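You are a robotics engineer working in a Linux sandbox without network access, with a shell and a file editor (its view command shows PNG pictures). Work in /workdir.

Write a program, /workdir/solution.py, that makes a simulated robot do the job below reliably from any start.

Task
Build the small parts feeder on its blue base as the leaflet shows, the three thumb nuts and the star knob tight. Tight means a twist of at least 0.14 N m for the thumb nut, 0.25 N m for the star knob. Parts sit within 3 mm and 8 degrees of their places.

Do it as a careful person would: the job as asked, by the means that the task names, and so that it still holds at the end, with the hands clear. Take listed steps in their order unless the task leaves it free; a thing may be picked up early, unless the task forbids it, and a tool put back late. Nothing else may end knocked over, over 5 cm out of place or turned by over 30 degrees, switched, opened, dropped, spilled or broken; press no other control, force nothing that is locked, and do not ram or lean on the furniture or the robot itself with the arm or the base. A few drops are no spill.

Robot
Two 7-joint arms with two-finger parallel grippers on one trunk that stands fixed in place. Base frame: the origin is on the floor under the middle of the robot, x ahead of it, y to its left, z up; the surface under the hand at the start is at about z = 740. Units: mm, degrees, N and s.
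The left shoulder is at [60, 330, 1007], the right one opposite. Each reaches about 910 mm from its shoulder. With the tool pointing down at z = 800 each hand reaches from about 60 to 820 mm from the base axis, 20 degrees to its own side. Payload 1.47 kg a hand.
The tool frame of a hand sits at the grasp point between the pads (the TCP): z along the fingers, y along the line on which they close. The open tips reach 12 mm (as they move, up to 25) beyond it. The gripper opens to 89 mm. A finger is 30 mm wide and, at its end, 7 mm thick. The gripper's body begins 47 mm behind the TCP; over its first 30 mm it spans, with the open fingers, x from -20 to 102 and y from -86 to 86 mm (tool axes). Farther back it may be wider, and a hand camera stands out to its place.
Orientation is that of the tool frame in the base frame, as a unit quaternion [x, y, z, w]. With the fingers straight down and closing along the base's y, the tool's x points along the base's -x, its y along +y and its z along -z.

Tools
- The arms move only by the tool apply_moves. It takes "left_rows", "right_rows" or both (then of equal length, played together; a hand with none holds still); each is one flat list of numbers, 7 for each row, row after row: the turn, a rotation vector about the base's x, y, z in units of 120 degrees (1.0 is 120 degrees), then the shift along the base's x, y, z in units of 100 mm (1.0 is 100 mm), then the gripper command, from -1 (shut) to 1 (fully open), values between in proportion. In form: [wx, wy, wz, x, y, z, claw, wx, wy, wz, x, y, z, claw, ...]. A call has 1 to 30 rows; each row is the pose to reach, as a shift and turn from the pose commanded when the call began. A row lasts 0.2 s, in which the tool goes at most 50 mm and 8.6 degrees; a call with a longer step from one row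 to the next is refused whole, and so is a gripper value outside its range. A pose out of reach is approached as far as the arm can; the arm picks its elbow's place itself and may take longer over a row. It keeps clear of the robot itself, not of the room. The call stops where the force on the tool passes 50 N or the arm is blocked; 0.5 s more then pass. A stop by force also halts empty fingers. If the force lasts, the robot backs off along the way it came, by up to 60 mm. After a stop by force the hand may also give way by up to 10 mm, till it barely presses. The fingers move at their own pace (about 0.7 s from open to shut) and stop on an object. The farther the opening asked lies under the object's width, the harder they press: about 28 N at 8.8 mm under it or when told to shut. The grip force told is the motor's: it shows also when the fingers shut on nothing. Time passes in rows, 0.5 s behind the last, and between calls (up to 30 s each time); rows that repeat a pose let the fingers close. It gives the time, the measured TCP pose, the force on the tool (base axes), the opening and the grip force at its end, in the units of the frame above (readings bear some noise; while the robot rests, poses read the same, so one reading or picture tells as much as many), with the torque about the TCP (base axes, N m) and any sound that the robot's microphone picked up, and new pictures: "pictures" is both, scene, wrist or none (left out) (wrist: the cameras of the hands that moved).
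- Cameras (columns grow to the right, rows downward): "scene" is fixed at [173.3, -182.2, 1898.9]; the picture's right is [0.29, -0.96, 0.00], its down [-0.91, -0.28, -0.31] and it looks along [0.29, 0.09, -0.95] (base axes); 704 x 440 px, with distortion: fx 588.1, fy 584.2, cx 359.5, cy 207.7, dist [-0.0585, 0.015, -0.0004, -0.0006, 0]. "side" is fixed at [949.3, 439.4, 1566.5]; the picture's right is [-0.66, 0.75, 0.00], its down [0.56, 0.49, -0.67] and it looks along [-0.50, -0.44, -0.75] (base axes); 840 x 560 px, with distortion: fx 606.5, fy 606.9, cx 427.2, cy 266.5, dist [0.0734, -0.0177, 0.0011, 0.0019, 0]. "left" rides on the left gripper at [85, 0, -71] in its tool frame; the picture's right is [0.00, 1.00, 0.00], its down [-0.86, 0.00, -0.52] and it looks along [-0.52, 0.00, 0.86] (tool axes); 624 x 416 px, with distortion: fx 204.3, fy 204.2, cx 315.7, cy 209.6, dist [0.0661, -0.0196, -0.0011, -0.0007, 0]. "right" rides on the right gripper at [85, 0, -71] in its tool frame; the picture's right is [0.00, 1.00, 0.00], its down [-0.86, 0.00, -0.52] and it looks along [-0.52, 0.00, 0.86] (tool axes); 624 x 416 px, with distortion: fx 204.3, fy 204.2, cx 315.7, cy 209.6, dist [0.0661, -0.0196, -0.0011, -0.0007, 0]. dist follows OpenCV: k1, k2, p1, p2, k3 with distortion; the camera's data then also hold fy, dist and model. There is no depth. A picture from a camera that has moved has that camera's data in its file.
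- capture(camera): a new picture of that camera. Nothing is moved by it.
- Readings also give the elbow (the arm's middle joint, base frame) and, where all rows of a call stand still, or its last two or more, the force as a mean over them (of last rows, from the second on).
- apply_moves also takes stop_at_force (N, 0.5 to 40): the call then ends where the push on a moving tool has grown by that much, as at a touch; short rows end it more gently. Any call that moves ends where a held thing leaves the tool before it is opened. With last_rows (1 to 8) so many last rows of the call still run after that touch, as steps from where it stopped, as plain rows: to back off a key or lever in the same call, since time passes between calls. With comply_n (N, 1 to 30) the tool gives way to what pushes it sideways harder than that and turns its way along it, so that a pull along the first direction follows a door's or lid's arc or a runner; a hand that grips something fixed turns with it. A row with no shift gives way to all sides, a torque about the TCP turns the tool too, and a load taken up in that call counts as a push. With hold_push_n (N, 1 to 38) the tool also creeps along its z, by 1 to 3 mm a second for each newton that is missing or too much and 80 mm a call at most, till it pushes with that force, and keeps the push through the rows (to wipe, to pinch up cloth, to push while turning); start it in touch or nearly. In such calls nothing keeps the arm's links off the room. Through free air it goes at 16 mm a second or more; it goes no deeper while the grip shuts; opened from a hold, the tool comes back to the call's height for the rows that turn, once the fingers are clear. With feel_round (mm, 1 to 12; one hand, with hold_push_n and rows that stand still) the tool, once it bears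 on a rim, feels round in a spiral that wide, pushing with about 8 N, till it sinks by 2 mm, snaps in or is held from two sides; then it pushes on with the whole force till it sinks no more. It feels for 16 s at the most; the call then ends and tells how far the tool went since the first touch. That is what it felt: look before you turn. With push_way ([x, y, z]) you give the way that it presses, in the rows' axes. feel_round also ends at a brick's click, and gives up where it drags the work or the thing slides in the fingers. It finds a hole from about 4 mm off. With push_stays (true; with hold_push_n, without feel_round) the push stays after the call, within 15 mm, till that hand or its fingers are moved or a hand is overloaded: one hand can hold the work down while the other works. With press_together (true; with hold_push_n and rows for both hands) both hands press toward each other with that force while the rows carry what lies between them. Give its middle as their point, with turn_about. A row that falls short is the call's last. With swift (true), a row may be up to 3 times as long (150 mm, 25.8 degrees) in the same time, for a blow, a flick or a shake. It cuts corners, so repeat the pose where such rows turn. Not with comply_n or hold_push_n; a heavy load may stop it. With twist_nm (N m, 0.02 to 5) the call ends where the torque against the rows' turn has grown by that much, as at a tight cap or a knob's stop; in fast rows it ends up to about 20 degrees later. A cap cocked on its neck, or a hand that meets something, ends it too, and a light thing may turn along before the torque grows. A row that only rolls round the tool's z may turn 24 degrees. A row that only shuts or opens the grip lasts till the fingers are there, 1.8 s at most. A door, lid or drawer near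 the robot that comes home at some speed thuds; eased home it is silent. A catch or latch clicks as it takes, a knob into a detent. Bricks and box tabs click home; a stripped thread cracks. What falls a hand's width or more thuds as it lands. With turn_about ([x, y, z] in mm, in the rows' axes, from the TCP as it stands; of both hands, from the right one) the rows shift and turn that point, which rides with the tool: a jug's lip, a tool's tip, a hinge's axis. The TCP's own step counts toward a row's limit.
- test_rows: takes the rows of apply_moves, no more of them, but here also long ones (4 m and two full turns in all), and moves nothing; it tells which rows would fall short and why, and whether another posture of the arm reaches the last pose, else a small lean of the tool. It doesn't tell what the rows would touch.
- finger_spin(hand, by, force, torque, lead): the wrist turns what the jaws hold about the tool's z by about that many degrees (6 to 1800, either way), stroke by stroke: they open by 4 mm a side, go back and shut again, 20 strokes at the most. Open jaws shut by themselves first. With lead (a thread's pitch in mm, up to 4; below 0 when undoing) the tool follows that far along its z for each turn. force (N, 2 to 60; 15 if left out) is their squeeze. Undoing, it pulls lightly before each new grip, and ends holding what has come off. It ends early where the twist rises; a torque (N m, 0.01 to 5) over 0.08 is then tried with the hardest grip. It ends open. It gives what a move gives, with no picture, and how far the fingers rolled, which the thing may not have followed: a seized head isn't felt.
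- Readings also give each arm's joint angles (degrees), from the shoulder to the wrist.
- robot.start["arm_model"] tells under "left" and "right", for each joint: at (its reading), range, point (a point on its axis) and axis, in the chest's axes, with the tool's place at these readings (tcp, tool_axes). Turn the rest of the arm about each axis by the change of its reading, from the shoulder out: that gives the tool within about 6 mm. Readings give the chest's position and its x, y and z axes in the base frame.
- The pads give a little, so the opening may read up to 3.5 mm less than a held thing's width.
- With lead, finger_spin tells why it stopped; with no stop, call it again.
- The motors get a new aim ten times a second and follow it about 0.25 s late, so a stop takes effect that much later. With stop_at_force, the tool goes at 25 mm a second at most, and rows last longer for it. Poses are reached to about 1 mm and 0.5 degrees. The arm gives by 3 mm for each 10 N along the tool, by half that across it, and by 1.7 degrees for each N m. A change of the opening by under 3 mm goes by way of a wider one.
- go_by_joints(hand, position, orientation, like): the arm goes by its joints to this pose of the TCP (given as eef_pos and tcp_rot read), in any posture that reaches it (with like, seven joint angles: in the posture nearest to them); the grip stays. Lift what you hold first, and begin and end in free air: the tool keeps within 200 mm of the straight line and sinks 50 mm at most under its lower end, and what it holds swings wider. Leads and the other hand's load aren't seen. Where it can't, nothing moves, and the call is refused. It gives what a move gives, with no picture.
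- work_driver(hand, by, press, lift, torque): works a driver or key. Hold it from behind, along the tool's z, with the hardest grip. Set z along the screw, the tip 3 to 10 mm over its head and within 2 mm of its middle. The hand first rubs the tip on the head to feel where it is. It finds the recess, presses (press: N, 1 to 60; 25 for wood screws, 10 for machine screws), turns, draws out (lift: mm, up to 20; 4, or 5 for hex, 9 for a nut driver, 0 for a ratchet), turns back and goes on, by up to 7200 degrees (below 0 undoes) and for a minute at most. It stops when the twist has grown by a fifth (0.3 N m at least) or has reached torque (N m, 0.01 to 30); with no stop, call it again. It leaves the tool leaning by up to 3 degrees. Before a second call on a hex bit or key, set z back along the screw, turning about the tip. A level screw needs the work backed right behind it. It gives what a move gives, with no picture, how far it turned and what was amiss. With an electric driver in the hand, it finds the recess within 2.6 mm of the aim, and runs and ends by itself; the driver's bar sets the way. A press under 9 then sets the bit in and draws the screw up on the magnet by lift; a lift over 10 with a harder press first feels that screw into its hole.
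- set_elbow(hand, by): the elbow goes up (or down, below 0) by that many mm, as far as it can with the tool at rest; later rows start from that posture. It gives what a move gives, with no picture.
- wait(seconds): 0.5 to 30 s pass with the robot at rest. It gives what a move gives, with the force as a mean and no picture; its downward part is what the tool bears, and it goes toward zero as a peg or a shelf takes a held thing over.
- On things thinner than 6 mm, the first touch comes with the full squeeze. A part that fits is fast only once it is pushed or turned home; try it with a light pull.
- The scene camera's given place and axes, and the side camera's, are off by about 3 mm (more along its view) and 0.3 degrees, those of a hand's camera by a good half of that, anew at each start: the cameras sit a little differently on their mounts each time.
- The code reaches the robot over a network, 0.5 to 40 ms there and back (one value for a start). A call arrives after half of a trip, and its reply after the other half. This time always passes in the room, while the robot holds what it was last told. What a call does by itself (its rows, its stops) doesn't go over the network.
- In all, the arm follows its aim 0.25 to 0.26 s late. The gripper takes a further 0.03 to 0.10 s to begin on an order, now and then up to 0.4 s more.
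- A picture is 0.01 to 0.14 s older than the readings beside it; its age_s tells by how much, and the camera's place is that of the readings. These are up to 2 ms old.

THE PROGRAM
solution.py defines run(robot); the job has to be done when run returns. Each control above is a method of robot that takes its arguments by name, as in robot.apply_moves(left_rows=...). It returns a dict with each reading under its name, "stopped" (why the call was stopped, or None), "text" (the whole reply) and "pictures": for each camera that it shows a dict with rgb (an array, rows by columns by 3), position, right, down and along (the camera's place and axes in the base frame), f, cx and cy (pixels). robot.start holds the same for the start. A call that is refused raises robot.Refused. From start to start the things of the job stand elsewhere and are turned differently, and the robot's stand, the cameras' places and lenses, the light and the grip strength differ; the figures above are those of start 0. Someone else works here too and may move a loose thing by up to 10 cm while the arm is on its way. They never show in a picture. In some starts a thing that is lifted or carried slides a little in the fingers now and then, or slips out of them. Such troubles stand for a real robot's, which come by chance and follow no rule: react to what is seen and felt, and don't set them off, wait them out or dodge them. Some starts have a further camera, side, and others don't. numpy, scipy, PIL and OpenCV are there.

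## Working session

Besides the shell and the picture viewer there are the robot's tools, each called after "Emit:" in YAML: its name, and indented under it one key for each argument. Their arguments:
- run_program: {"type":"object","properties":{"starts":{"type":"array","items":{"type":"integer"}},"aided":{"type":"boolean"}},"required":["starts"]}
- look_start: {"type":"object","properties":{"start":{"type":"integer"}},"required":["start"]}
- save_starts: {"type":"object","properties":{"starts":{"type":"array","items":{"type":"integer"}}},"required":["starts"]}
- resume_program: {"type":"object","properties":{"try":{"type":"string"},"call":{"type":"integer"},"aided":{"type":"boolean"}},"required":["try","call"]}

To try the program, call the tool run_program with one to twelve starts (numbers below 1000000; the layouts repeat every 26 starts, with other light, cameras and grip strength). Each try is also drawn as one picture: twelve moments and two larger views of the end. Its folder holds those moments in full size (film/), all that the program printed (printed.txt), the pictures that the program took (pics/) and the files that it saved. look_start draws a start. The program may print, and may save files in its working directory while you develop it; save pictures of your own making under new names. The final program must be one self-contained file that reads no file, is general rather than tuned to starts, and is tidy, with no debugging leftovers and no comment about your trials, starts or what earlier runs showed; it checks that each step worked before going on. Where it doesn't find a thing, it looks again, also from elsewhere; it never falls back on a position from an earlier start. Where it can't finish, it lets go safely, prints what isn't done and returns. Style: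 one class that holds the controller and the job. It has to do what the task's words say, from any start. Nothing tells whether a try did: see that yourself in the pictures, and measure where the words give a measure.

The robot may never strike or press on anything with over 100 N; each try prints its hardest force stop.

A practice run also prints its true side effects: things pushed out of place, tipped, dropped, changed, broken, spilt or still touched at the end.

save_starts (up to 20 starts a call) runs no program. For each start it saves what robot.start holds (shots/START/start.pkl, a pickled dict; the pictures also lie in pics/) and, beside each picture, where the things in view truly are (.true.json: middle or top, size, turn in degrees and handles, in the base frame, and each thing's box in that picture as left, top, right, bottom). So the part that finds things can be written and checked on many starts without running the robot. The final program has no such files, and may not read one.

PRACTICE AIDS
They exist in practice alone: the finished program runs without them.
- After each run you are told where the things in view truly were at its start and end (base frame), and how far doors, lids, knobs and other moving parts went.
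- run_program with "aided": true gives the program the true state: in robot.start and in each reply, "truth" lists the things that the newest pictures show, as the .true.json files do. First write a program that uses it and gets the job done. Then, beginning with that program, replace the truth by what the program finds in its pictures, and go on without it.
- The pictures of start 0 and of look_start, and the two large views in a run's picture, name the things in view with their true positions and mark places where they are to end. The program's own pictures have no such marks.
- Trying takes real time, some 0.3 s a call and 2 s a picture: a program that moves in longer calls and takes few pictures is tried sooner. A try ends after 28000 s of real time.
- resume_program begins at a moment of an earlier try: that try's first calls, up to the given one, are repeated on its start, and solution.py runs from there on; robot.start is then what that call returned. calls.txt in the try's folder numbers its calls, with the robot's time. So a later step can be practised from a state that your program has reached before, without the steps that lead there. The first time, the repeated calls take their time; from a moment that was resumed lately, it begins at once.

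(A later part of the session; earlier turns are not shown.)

```bash
cd /workdir && ls && wc -l src/*.py && cat build.py dev_tail.py short.py
```

```text
ba.py
ba0.py
boot.py
boot0.pkl
boot1.pkl
build.py
caltest.py
collect_main.py
dbg1.py
dev_tail.py
ds.py
e1.py
ed.py
ei.py
es.py
ev.py
fit0.py
fit1.py
fit2.pkl
fit2.py
fit3.py
fit4.pkl
fit4.py
fit5.pkl
fit5.py
fit6.py
geo.py
leaf.py
learn.py
lg.py
lib.py
lib0.py
mock.py
mon.log
mon.sh
mont.py
o1.txt
o2.txt
ortho.py
pics
plantest.py
resume.py
runs
short.py
shots
show1.py
solution.py
src
src_old1
src_old2
src_old3
src_old4
start0
sv.py
t1.py
t2.py
t3.py
t4.py
t5.py
tr.py
tv.py
v
vdev.py
x1.py
x10.py
x11.py
x12.py
x2.py
x3.py
x4.py
x5.py
x6.py
x7.py
x8.py
x9.py
y1.py
y2.py
y3.py
y4.py
y5.py
y6.py
y7.py
   359 src/a_geometry.py
   140 src/b_arm.py
   166 src/c_camera.py
   335 src/d_search.py
   175 src/e_job.py
   187 src/m_motion.py
   208 src/n_look.py
   108 src/o_plan.py
   279 src/p_work.py
  1957 total
import sys,glob
src=''.join(open(f).read() for f in sorted(glob.glob('/workdir/src/*.py')))
if len(sys.argv)>1 and sys.argv[1]=='final': open('/workdir/solution.py','w').write(src)
else:
    open('/workdir/lib.py','w').write(src)
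    open('/workdir/solution.py','w').write(src+'\n\n'+open('/workdir/dev_tail.py').read()+(open(sys.argv[1]).read() if len(sys.argv)>1 else ''))
print(src.count('\n'),'lines')
# ---- development recorder
import re, pickle, time, traceback, copy, os
LIMIT = 1500
np.set_printoptions(suppress=True, precision=2, linewidth=200)
LOG = []; TRACE = []; CUR = {}
def say(*a):
    b = CUR.get('b'); t = b.reading['t'] if b else 0
    TRACE.append(f"{t:7.1f} #{len(LOG)} " + ' '.join(str(x) for x in a)); flush()
def flush():
    open('trace.txt', 'w').write('\n'.join(TRACE) + '\n')
def brief(T): return f"[{T[0,3]:.1f} {T[1,3]:.1f} {T[2,3]:.1f} y{bearing(T[:,0]):.1f} t{lean(T):.1f}]"
def state(b):
    return dict(things=[{k: (next((i for i, x in enumerate(STEPS) if x is v), None) if k == 'step' else v) for k, v in vars(t).items() if k != 'model'} for t in b.things], mounts=dict(b.mounts), tints=dict(b.tints), hand=b.hand,
                held=next((i for i, t in enumerate(b.things) if t is b.held), None), area=b.area, failures=list(b.failures), aim=dict(b.aim), claw=dict(b.claw),
                reading={k: v for k, v in b.reading.items() if k not in ('pictures', 'arm_model', 'truth')})
class Rec:
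    def __init__(s, r): s.r = r; s.start = r.start; s.Refused = r.Refused; s.truth = {}
    def __getattr__(s, n):
        def f(**k):
            if CUR['b'].reading['t'] > LIMIT or os.path.exists('/workdir/STOP'): raise KeyError('dev limit')
            try: r = getattr(s.r, n)(**k)
            except s.Refused as e:
                say('REFUSED', n, e); raise
            e = dict(n=n, k=k, r={a: v for a, v in r.items() if a != 'pictures'})
            if n == 'capture':
                p = dict(r['pictures'][k['camera']]); p['png'] = cv2.imencode('.png', p.pop('rgb'))[1]; e['pic'] = p; e['state'] = state(CUR['b'])
                s.last = r.get('truth') or []
            LOG.append(n)
            with open('log.pkl', 'ab') as fh: pickle.dump(e, fh)
            opts = ' '.join(f'{a}={v}' for a, v in k.items() if a in ('stop_at_force', 'hold_push_n', 'comply_n', 'twist_nm'))
            if n != 'capture':
                b = CUR['b']; h = b.hand; s.now = r.get('truth') or []
                sound = [l for l in r['text'].split('\n') if 'sound' in l or 'heard' in l or 'rolled' in l or 'stops so far' in l]
                if r.get('stopped') or 'twist_nm' in k or 'hold_push_n' in k or 'thud' in r['text'] or 'click' in r['text'] or 'crack' in r['text']:
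                    why = re.sub(r'; the commanded.*|in row|the force on the tool|\(.*? hand\)| as was asked', '', str(r.get('stopped') or ''))
                    say('  ', n[:6], opts, r[h + '_eef_pos'], 'F', r[h + '_wrist_force'], 'o', r[h + '_opening'], (f"T{r[h + '_ft_torque'][2]} g{r[h + '_grip_force']} j{r[h + '_joint angles'][6]} {near(r, h)}" if 'twist_nm' in k else ''), why, ' '.join(sound), inhand(b, r))
            return r
        return f
def near(r, h):
    L = r.get('truth') or []
    if not L: return ''
    x = min(L, key=lambda x: norm(np.array(r[h + '_eef_pos']) - x['centre']) + 99 * (x['name'].split()[-1] not in ('nut', 'knob')))
    return f"{x['centre']} y{x['yaw']} base{[(t['centre'][:2], t['yaw']) for t in L if t['name'].endswith('base')]}"
def inhand(b, r):
    t = b.held; L = [x for x in r.get('truth') or [] if t and x['name'].endswith(t.name)]
    if not L: return ''
    h = b.hand; P = frame(Rotation.from_quat(r[h + '_tcp_rot']).as_matrix(), r[h + '_eef_pos']) @ t.grasp
    c = apply(P, t.model.centre); x = min(L, key=lambda x: norm(c - x['centre']))
    return f"held d{(c - x['centre']).round(1)} t{lean(P):.0f}/{x['tilt']}"
def vs_truth(t):
    L = [x for x in getattr(CUR['b'].robot, 'last', []) if x['name'].endswith(t.name)]
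    if not L: return ''
    c = apply(t.pose, t.model.centre); x = min(L, key=lambda x: norm(c - x['centre']))
    return f"truth d{(c - x['centre']).round(1)} y{x['yaw']} t{x['tilt']}"
def hook(name, after):
    f = getattr(FeederBuilder, name, None)
    if f is None: return
    def g(self, *a, **k):
        c = time.process_time(); CUR['grasp'] = self.held and self.held.grasp; r = f(self, *a, **k)
        try: m = after(self, r, *a)
        except Exception as e: m = 'HOOK ' + repr(e)
        if m is not None: say(name, m, f'({time.process_time() - c:.1f}s)')
        return r
    setattr(FeederBuilder, name, g)
def mv(m): return 'None' if not m else f"{m.hand} c{m.cost:.1f} w{m.grip.width} take{brief(m.take.tool)} o{m.take.opening:.0f} leave{brief(m.leave.tool)} o{m.leave.opening:.0f} goal{brief(m.goal)}"
hook('spot', lambda b, r, n, *a: n + ' ' + '; '.join(f'q{t.quality:.2f}{brief(t.pose)}' for t in r))
hook('calibrate', lambda b, r, *a: f"{len(r)} views base{brief(b.base.pose)} " + ' '.join(f'{c}{difference(m, np.eye(4)).round(2)}' for c, m in b.mounts.items()))
hook('inspect', lambda b, r, t, *a: f'{t.name} {b.hand} {len(r)}v q{t.quality:.2f}{"LOST" * int(t.lost)}{brief(t.pose)} {vs_truth(t)}')
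hook('audit', lambda b, r, *a: ' '.join(t.name for t in b.things if t.lost) or None)
hook('plan', lambda b, r, t, *a: f'{t.name} {"FIT" if r and r.fits else "REST"} {mv(r)}')
hook('pick', lambda b, r, t, *a: f"{t.name} {r} o{b.opening():.1f} g{b.reading[b.hand + '_grip_force']} F{b.reading[b.hand + '_wrist_force']} {inhand(b, b.reading)}")
hook('sight', lambda b, r, *a: f"{difference(b.held.grasp @ pose(*b.held.grip.point), CUR['grasp'] @ pose(*b.held.grip.point)).round(1)} o{b.opening():.1f} {inhand(b, b.reading)}")
hook('travel', lambda b, r, g, *a: None if r else 'FAILED ' + brief(g))
hook('insert', lambda b, r, g, c: f"{r} at{difference(b.tool() @ b.held.grasp, g).round(1)} {inhand(b, b.reading)}")
hook('lose', lambda b, r, t, *a: t.name + brief(t.pose))
hook('tighten', lambda b, r, *a: str(r))
hook('free_roll', lambda b, r, *a: str(r))
hook('set_down', lambda b, r, *a: str(r))
hook('gone', lambda b, r, t, *a: t.name if r else None)
hook('seated', lambda b, r, t, st: f"{t.name} {r} q{t.quality:.2f} off{CUR['off'].round(1)} {vs_truth(t)}" + ' ====' * r)
_seated = FeederBuilder.seated
def seated(b, t, st):
    CUR['off'] = difference(t.pose, nearest_alike(t.model, b.named(st.carrier)[0].pose @ st.seat, t.pose)); return _seated(b, t, st)
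FeederBuilder.seated = seated
def run(robot):
    b = CUR['b'] = FeederBuilder(Rec(robot))
    try: b.build()
    except Exception: say(traceback.format_exc()); print(traceback.format_exc()[-300:])
    say('END'); flush(); import resource; print('t', b.reading['t'], 'cpu', round(time.process_time()), 'MB', resource.getrusage(0).ru_maxrss // 1024)
STEPS[:] = [s for i, s in enumerate(STEPS) if i not in (0, 6, 7, 8)]
```

```bash
cd /workdir && cat src/e_job.py src/p_work.py
```

```text
# ---------------------------------------------------------------- grips and steps

QUARTERS = range(0, 360, 90)
PITCHES = range(-180, 180, 15)


def pinch(point, width, yaw, depth, pitch=0, shift=0, cost=0, fits=False, roll=0):
    """A tool pose in a part's frame. The pads close on a point, with the tips so deep beyond it and their
    middle shifted aside. Only a grip that fits is used to put the part into the feeder."""
    tool = pose(*point, yaw=yaw, roll=roll) @ pose(pitch=pitch) @ DOWN @ pose(x=shift, z=depth - tip_depth(width))
    return Record(pose=tool, point=np.array(point, float), width=width, yaw=yaw, fits=fits, cost=cost + (shift / 10) ** 2)


def from_above(point, width, yaws, depths, shifts=(0,), cost=0, pitches=(0, -12, 12, -25, 25)):
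    return [pinch(point, width, yaw, depth, pitch, shift, cost + 0.5 * (depths[0] - depth) + abs(pitch) / 4, True)
            for yaw in yaws for depth in depths for shift in shifts for pitch in pitches]


def from_all_sides(point, width, yaws, depths=(9, 6, 4), cost=0):
    return [pinch(point, width, yaw, depth, pitch, shift, cost + 0.4 * (depths[0] - depth))
            for yaw in yaws for depth in depths for pitch in PITCHES for shift in (0, -6, 6, -11, 11)]


def when_lying(point, width, yaws, roll=0):
    """Shallow grips for drawing a lying part out of a tight place; rolled by 90 degrees, they close on its ends."""
    return [pinch(point, width, yaw, depth, pitch, shift, 3 - 0.4 * depth, roll=roll)
            for yaw in yaws for depth in (5, 2, -0.5) for pitch in PITCHES[::2] for shift in (0, -6, 6, -11, 11)]


def by_the_rim(radius, height, wall, bearings, depths):
    return [grip for angle in bearings for grip in from_above(
        turn(2, angle) @ (radius, 0, height), wall, (angle + 90, angle - 90), depths)]


def tool_grips(reach, height):
    """Grips for a track tool whose arm ends so far from its body's middle, at that height."""
    return (from_above((0, 0, 28), 18, (0,), (8, 4.5), (4.5, 8)) + from_above((0, 0, 28), 18, (180,), (8, 4.5), (-4.5, -8))
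            + from_all_sides((0, 0, 24), 18, (0, 180)) + from_all_sides(((reach - 9) / 2, 0, height), reach + 9, (90, 270), cost=1)
            + when_lying((0, 0, 17), 34, (0, 180), 90) + when_lying((0, 0, 4), 18, (90, 270)))


def part(grips, entry, sure, short=0, push=0, leans=(0,), **thread):
    """How a part is handled. Entry is the height above its seat at which it meets its counterpart, and
    short the height at which a thread or the fingers stop it. Sure is the match that confirms it in close
    pictures, push the force that seats it, and leans are those at which it may be let go on the table."""
    return Record(grips=grips, entry=entry, sure=sure, short=short, push=push, leans=leans, thread=thread)


PARTS = {
    "feeder base": part([], entry=0, sure=0.6),
    "magnet coil": part(
        from_above((0, 0, 60), 20, (0, 180), (5.5, 2)) + from_above((0, 0, 60), 26.6, (90, 270), (5.5, 2), cost=1)
        + from_all_sides((0, 0, 32), 27, (0, 180)) + from_all_sides((0, 0, 32), 34.4, (90, 270)),
        entry=10, sure=0.5, push=10),
    "spring pack": part(
        from_above((7.2, 0, 63), 22, (0, 180), (9, 5), (0, -6, 6)) + from_above((7.2, 0, 63), 20, (90, 270), (6,), cost=1)
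        + from_all_sides((7.2, 0, 63), 22, (0, 180)) + from_all_sides((7.2, 0, 63), 20, (90, 270))
        + when_lying((0, 0, 8), 33, (90, 270)) + when_lying((7.2, 0, 63), 20, (90, 270)),
        entry=10, sure=0.25, push=10),
    "drive plate": part(
        from_above((0, 0, 22), 41.5, ROUND, (9, 7)) + from_all_sides((0, 0, 22), 41.5, ROUND, (6,)),
        entry=19, sure=1.1, push=10),
    "thumb nut": part(
        from_above((0, 0, 9), 19, ROUND, (3, 1.5), pitches=(0,)) + from_all_sides((0, 0, 9), 19, ROUND, (6, 4))
        + when_lying((0, 0, 7.4), 14.7, (0, 180), 90) + when_lying((0, 0, 9), 19, QUARTERS),
        entry=12, sure=0.75, short=8, leans=(0, 15, 90, 105), tight=0.14, squeeze=10),
    "drive cover": part(by_the_rim(80.7, 79, 3.5, ROUND, (8,)), entry=10, sure=0.7, short=7),
    "feeder bowl": part(by_the_rim(80, 29, 4, (*range(60, 160, 20), 207, 270, 335), (15, 7)), entry=4.5, sure=0.9),
    "centre cone": part(
        from_above((0, 0, 5), 54, ROUND, (3, 0)) + from_all_sides((0, 0, 5), 54, ROUND, (6, 3)),
        entry=37, sure=0.9, push=6, leans=(0, 15, 90, 105)),
    "clamp washer": part(from_above((0, 0, 1.5), 27.8, ROUND, (4.5, 1)), entry=19, sure=0.4, short=4),
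    "star knob": part(
        from_above((0, 0, 23), 37.8, range(0, 360, 60), (8,), pitches=(0,)) + from_all_sides((0, 0, 23), 37.8, range(0, 360, 60)),
        entry=16, sure=0.35, short=12.5, leans=(0, 90, 105), tight=0.25, squeeze=4.5),
    "light gate": part(tool_grips(34.2, 25), entry=16, sure=0.6, push=15),
    "air jet": part(tool_grips(25.5, 26), entry=16, sure=0.6, push=15),
    "track wiper": part(tool_grips(27, 22), entry=16, sure=0.6, push=15),
}
# The leaflet's steps: each part, the thing that carries it, and its seat in that thing's frame.
STEPS = [Record(name=name, carrier=carrier, seat=seat) for name, carrier, seats in (
    ("magnet coil", "feeder base", [pose(z=24)]),
    ("spring pack", "feeder base", [raised(pocket, 24) for pocket in POCKETS]),
    ("drive plate", "feeder base", [pose(z=94)]),
    ("thumb nut", "drive plate", [raised(pocket @ STUD, 7) for pocket in POCKETS]),
    ("drive cover", "feeder base", [pose(z=24)]),
    ("feeder bowl", "drive plate", [pose(z=34)]),
    ("centre cone", "feeder bowl", [pose(z=4)]),
    ("clamp washer", "feeder bowl", [pose(z=22)]),
    ("star knob", "feeder bowl", [pose(z=25)]),
    *((name, "feeder bowl", [raised(LUGS[name], 24) @ pose(yaw=180)]) for name in LUGS)) for seat in seats]
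SEARCH_ORDER = ["drive cover", "feeder bowl", "drive plate", "holders", "magnet coil", "spring pack", "light gate",
                "track wiper", "air jet", "thumb nut", "centre cone", "star knob", "clamp washer"]
WASHER_POST = pose(z=16)


def facing_out(x, y, z, tilt=0):
    """A tool pose with the camera on the far side, the fingers tilted away from the robot."""
    return pose(x, y, z, pitch=-tilt) @ pose(yaw=180) @ DOWN


def new_thing(name, place, quality):
    """A thing in the room. Its pose is stale while it is lost; it is checked if it has had a close look
    since anything was last picked up; its step is set once it is built in."""
    return Record(name=name, model=SHAPES[name], pose=place, quality=quality, lost=False, checked=False,
                  step=None, grip=None, taken=None, grasp=None)


def alike(model, place):
    """The poses in which a model looks as it does at a pose."""
    return [place @ pose(yaw=angle) for angle in range(0, 360, model.period or 30)]


def nearest_alike(model, place, other):
    """Of all poses in which a model looks as it does at a pose, the one nearest to another."""
    yaw = bearing(place[:3, :2].T @ other[:3, 0])
    return place @ pose(yaw=round(yaw / model.period) * model.period if model.period else yaw)


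def grounded(model, place):
    """A pose set down on the table or a holder, if it is within a picture's error of that."""
    gaps = TABLE + np.array([0, 8, 16]) - lowest(model, place)
    return raised(place, gaps[np.abs(gaps) < 2.5].sum())


def squared(model, place):
    """A pose that looks the same, with a round thing's y axis level."""
    return place @ pose(yaw=bearing(place[2, :2])) if model.period == 0 and 9 < lean(place) < 171 else place


def flattened(place):
    """A pose at the origin, turned the shortest way until one of its axes is plumb."""
    axis = place[:3, np.abs(place[2, :3]).argmax()]
    return frame(swing(axis, (0, 0, np.sign(axis[2]))) @ place[:3, :3], (0, 0, 0))


def workable(tool):
    """Whether the fingers point downward and close along a nearly level line."""
    return tool[2, 2] < -0.17 and abs(tool[2, 1]) < 0.6


def cheaper(best, pickup, leave, goal, fits, extra=0):
    """The better of a move and a new one, which takes a thing by that pickup and leaves it at the goal."""
    if leave is None:
        return best
    cost = pickup.cost + leave.cost + extra + np.abs(leave.joints - pickup.take.joints).max() / 150
    return best if best and best.cost <= cost else Record(**{**vars(pickup), "cost": cost}, leave=leave, goal=goal, fits=fits)


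def vantages(hand, point, reach):
    """Tool poses whose camera has a point well in its picture from about so far off, and a cost for each."""
    outward = bearing(point - SHOULDER[hand])
    rotations = [(turn(2, outward) @ turn(1, -tilt) @ turn(2, yaw) @ DOWN[:3, :3], tilt)
                 for tilt in (0, 20, 40) for yaw in range(0, 360, 45)]
    ways = [turn(2, outward + angle) @ turn(1, slant)[:, 2] for slant in (15, 30, 45) for angle in ROUND]
    return [(frame(rotation, point + way * reach * far - rotation @ HAND_CAMERA[:3, 3]), tilt / 30 + 4 * (far - 1))
            for rotation, tilt in rotations for way in ways for far in (1, 1.25, 1.6, 2.1)
            if way @ rotation @ HAND_CAMERA[:3, 2] < -0.85]


class FeederBuilder:
    """Looks, plans and moves; build() does the job."""

    def __init__(self, robot):
        self.robot, self.reading = robot, dict(robot.start)
        self.aim = {hand: self.tool(hand) for hand in HANDS}
        self.claw = dict.fromkeys(HANDS, OPEN)
        self.mounts = {camera: np.eye(4) for camera in robot.start["pictures"]}
        self.tints = {}
        self.things, self.failures = [], []
        self.base = self.held = None
        self.hand = HANDS[0]
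        self.area = BENCH

    # ------------------------------------------------------------ handling

    def pick(self, thing, move):
        """Take a thing and lift it clear. True if it is in the hand."""
        self.use(move.hand)
        tool = move.take.tool
        ready = tool @ pose(z=-BACK_OFF)
        if not self.travel(self.hover_over(ready)):
            return False
        quality, shown = self.match(thing, [self.snap()])
        if shown > 0.3 and quality < 0.15:
            return False
        for other in self.things:
            other.checked = False
        self.claw[self.hand] = move.take.opening
        self.glide(raised(ready, 10))
        arrived = self.glide(ready, 5, stop_at_force=8)
        if arrived:
            self.settle(ready, 1.2)
            if self.shift(tool[:3, 2] * BACK_OFF, 5, stop_at_force=8):
                self.settle(tool, 0.8)
            arrived = norm(self.tool()[:3, 3] - tool[:3, 3]) < 2.5
        if arrived:
            slide = apply(inverse(self.tool()), apply(thing.pose, move.grip.point)) - apply(inverse(move.grip.pose), move.grip.point)
            self.set_claw(0)
        if not (arrived and self.holding(move.grip)):
            self.withdraw(move.take.opening)
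            return False
        self.held, thing.grip = thing, move.grip
        thing.grasp = thing.taken = shifted(inverse(move.grip.pose), slide * (1, 0, 1))
        self.shift((0, 0, 12), 4, stop_at_force=25)
        self.rise()
        return True

    def withdraw(self, opening):
        """Open the hand and draw it back into free air."""
        if self.held:
            self.held.pose, self.held = self.tool() @ self.held.grasp, None
        self.set_claw(opening)
        self.shift(-self.tool()[:3, 2] * BACK_OFF, 8)
        self.rise()

    def carry_over(self, goal, height):
        """Bring the held thing to a height above a pose. True if there was a way."""
        tool = raised(goal @ inverse(self.held.grasp), height)
        if not self.travel(self.hover_over(raised(tool, -15))):
            return False
        self.sight()
        tool = raised(goal @ inverse(self.held.grasp), height)
        self.glide(raised(tool, 12))
        self.glide(tool, 5, stop_at_force=4)
        return True

    def sight(self):
        """Correct the held thing's pose in the hand by a new view; it may have slid down or tipped. Gives the view."""
        thing, view, tool = self.held, self.snap(), self.tool()
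        model, fingers, by_rim = thing.model, view.covers[:8], thing.grip.width < 5
        start, pivot = tool @ thing.taken, frame(thing.grip.pose[:3, :3], thing.grip.point)
        down = unit(tool[:3, 1] * tool[2, 1] - (0, 0, 1))
        tilts = range(-12, 13, 3)
        trials = np.array([shifted(start, slide * down) @ pivot @ pose(pitch=pitch, roll=roll) @ inverse(pivot)
                           for slide in np.arange(-3, 20, 1.5) for pitch in tilts for roll in (tilts if by_rim else [0])])
        seeds = [start, *distinct(model, trials, rate(model, trials, [view], 1), 5, 3)]
        places = [refine(model, seed, [view], (4, 3, 2, 1.5, 1, 0.7), (1.5, 0.3, 0.3, 3 if by_rim else 0.3, 1, 0.3),
                         fingers, pivot=pivot) for seed in seeds]
        totals, shown = np.transpose([judge(model, place, [view], fingers) for place in places])
        best = totals.argmax() if totals.max() > max(1.4 * totals[0] + 0.22 * shown[0], 0.6 * shown[0]) else 0
        thing.grasp = inverse(tool) @ places[best]
        if best:
            thing.taken = thing.grasp
        return view

    def set_down(self, goal, opening):
        """Put the held thing on the table or a holder. True if there was a way."""
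        if not self.carry_over(goal, 8):
            return False
        self.swing_to(raised(goal @ inverse(self.held.grasp), 8), self.joints())
        self.shift((0, 0, -8.5), 2, stop_at_force=4)
        self.withdraw(opening)
        return True

    def rub(self, radius):
        """Slide the held part about under a light push, out along a spiral and back, so that it drops into its seat."""
        share = np.arange(1, 31) / 30
        size, angle = radius * np.minimum(1.3 * np.sin(np.pi * share), 1), 7 * np.pi * share
        start = self.aim[self.hand] @ self.held.grasp
        path = [start @ pose(r * np.cos(a), r * np.sin(a), yaw=r / 2 * np.sin(1.6 * a)) for r, a in zip(size, angle)]
        self.send([place @ inverse(self.held.grasp) for place in path], hold_push_n=4, push_way=[0, 0, -1])

    def insert(self, goal, carrier):
        """Bring the held part down into its seat. True if it went in."""
        thing, part = self.held, PARTS[self.held.name]
        seat, clear = inverse(carrier.pose) @ goal, part.entry + 3
        if not self.carry_over(goal, clear + 2):
            return False

        def gap():
            return (self.tool() @ thing.grasp)[2, 3] - goal[2, 3] - part.short

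        for radius in (1.3, 1.8, 2.3, 3, 1.8, 4):
            views, load = [self.sight()], moved(thing.model.solids, self.tool() @ thing.grasp)
            if norm(difference(thing.grasp @ thing.grip.pose, np.eye(4))[3:]) > 5:
                return False
            self.track(carrier, views, *load)
            if carrier is self.base and len(self.feeder()) < 5 and self.gone(carrier, views, *load):
                carrier.lost = True
                return False
            self.swing_to(raised(carrier.pose @ seat @ inverse(thing.grasp), clear), self.joints())
            self.shift((0, 0, (0 if part.thread else part.short) - clear - 1.5), 2, stop_at_force=3)
            for _ in range(3):
                before = gap()
                if before > 1.5:
                    self.rub(radius)
                if gap() > before - 1:
                    break
            if gap() < 1.5:
                break
            self.shift((0, 0, clear + 3 - gap() - part.short), 4)
        else:
            return False
        if part.push:
            self.stay(4, hold_push_n=part.push, push_way=[0, 0, -1])
            self.shift((0, 0, 0.3 * part.push))
        return True

    def free_roll(self, tool, opening, cloud):
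        """The least and the greatest roll that the open hand can make at a pose, 150 degrees apart at the most."""
        def free(roll):
            return (abs(self.joints()[6] + SIDE[self.hand] * roll) < 165
                    and finger_room(opening, apply(inverse(tool @ pose(yaw=roll)), cloud.data)) > 3)

        low, high = (way * len(list(itertools.takewhile(free, way * np.arange(1, 16)))) for way in (-10, 10))
        low = max(low, min(-70, high - 150))
        return low, min(high, low + 150)

    def tighten(self, goal, tight, squeeze):
        """Start the held nut or knob on its thread and run it down stroke by stroke. Once it is snug,
        a slow stroke with the hardest grip tries the twist. True if it bears that."""
        thing, hand, cloud = self.held, self.hand, self.cloud()
        start, opening = self.tool() @ thing.grasp, np.ptp(thing.model.corners[:, 0]) + 8
        yaw = bearing(self.tool()[:3, 1]) - 90
        tool = pose(*start[:2, 3], (goal @ inverse(thing.grasp))[2, 3], yaw=yaw) @ DOWN
        low, high = self.free_roll(tool, opening, cloud)
        rolls = [*range(0, low, -8), *range(low, high + 1, 8)]
        self.send([start @ pose(yaw=-roll) @ inverse(thing.grasp) for roll in rolls], hold_push_n=4, push_way=[0, 0, -1])
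        thing.pose, self.held, snug = goal, None, False
        self.set_claw(opening)
        self.swing_to(tool @ pose(yaw=rolls[-1]), self.joints())
        for _ in range(6000 // (high - low + 20)):
            self.claw[hand] = opening
            self.roll_to(tool @ pose(yaw=low), 23)
            self.claw[hand] = 0 if snug else thing.grip.width - squeeze
            end, step, limit = (min(high, low + 70), 3, 1.25 * tight) if snug else (high, 23, 0.1)
            turned = self.roll_to(raised(tool, -0.6) @ pose(yaw=end), step, twist_nm=limit)
            if not self.holding(thing.grip):
                return False
            if snug and (not turned or abs(self.reading[f"{hand}_ft_torque"][2]) > tight):
                return True
            snug = not turned
            tool = shifted(tool, np.clip(np.multiply(self.reading[f"{hand}_wrist_force"], (0.06, 0.06, 0)), -0.5, 0.5))
        return False

    def seated(self, thing, step):
        """Whether a thing's pose is that of a step's seat; if so it is noted as built in."""
        seat = self.named(step.carrier)[0].pose @ step.seat
        off = difference(thing.pose, nearest_alike(thing.model, seat, thing.pose))
        if norm(off[:2]) < 2.2 and abs(off[2]) < 2 and norm(off[3:5]) < 1 + 60 / thing.model.radius and abs(off[5]) < 6:
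            thing.pose, thing.step = shifted(seat @ pose(yaw=off[5]), (*off[:2], 0)), step
        return thing.step is not None

    def verify(self, steps, things):
        """Look whether parts sit in the seats of their steps."""
        views = self.look_at(things[0], 2) if len(things) == 1 else self.look_at(self.base, 3)
        self.track(self.named(steps[0].carrier)[0], views)
        for step, thing in zip(steps, things):
            others, thing.step = self.solids(thing), None
            places = [polish(thing.model, thing.pose, views, others, tumbled) for tumbled in (False, True)]
            thing.pose, thing.quality = likeliest(thing.model, places, views, others)
            if thing.quality < 0.5 * PARTS[thing.name].sure or not self.seated(thing, step):
                self.locate(thing)
                self.seated(thing, step)

    # ------------------------------------------------------------ the job

    def loose(self):
        return [thing for thing in self.things[1:] if thing.name in PARTS and thing.step is None]

    def on_feeder(self, thing):
        return norm(apply(inverse(self.base.pose), apply(thing.pose, thing.model.cloud))[:, :2]).min() < 84

    def choose(self, step):
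        """The thing to handle next for a step, the part itself or what is in its way; its seat, if it
        is to go there; and the move for it. None if nothing can be gripped."""
        seat = self.named(step.carrier)[0].pose @ step.seat
        parts = sorted((thing for thing in self.loose() if thing.name == step.name),
                       key=lambda thing: (not self.on_feeder(thing), lean(thing.pose) > 9, norm(thing.pose[:3, 3] - seat[:3, 3])))
        intruders = [thing for thing in self.loose() if self.on_feeder(thing) and thing is not parts[0]]
        options = [(thing, None) for thing in intruders] + [(thing, seat) for thing in parts]
        for thing, goal in options:
            if move := self.plan(thing, goal):
                return thing, goal, move
        for thing, goal in options:
            for other in sorted(self.loose(), key=lambda other: norm(other.pose[:3, 3] - thing.pose[:3, 3]))[1:4]:
                if move := self.plan(thing, goal, other) and self.plan(other, None):
                    return other, None, move
        for thing, _ in options:
            thing.lost = True
        return None

    def plan(self, thing, goal, *but):
        """A move that takes a thing to its seat if there is one; else to a better place on the table, or None."""
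        return goal is not None and self.plan_fit(thing, goal, *but) or self.plan_rest(thing, *but)

    def lost(self):
        return [thing for thing in [self.base] + self.loose() if thing.lost]

    def advance(self, step):
        """Make one move toward a step of the leaflet."""
        while self.lost():
            self.use(self.nearest_hand(self.lost()[0].pose))
            self.locate(self.lost()[0])
        if step.name == "drive plate":
            springs = self.named("spring pack")
            self.verify([spring.step for spring in springs], springs)
        if step is not self.open_steps()[0] or not (choice := self.choose(step)):
            return
        thing, goal, move = choice
        self.use(move.hand)
        self.locate(thing)
        if self.lost() or not (move := self.plan(thing, goal)):
            return
        origin, thread = thing.pose, PARTS[thing.name].thread
        if not self.pick(thing, move):
            self.failures.append((move.hand, move.take.tool))
        elif move.fits and self.insert(move.goal, self.named(step.carrier)[0]):
            tight = thread and self.tighten(move.goal, **thread)
            self.withdraw(move.leave.opening)
            thing.pose = move.goal
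            self.verify([step], [thing])
            if thread and norm(thing.pose[:2, 3] - move.goal[:2, 3]) < 4 and not (tight and thing.step):
                thing.step = None
                raise RuntimeError(f"the {thing.name} does not run down tight on its thread")
        elif move.fits or not self.set_down(move.goal, move.leave.opening):
            self.failures.append((move.hand, move.leave.tool))
            self.rise()
            if not self.set_down(origin, move.take.opening):
                raise RuntimeError(f"there is no free way for the {thing.name}")

    def open_steps(self):
        return [step for step in STEPS if not any(thing.step is step for thing in self.things)]

    def build(self):
        tries = []
        try:
            self.survey()
            while steps := self.open_steps():
                tries.append(steps[0])
                if sum(step is steps[0] for step in tries) > 12:
                    raise RuntimeError(f"the {steps[0].name} would not go in")
                try:
                    self.advance(steps[0])
                except InterruptedError:
                    self.withdraw(self.opening() + 14)
        except (RuntimeError, self.robot.Refused) as trouble:
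            print(f"Stopped: {trouble}. Not done: {', '.join(step.name for step in self.open_steps())}.")
            self.let_go()
        self.travel(PARK[self.hand])

    def let_go(self):
        """Lower what is in the hand until something bears it, and leave it there."""
        thing, self.held = self.held, None
        if thing:
            self.shift((0, 0, TABLE - lowest(thing.model, self.tool() @ thing.grasp)), 4, stop_at_force=4)
            self.withdraw(self.opening() + 14)


def run(robot):
    FeederBuilder(robot).build()
```

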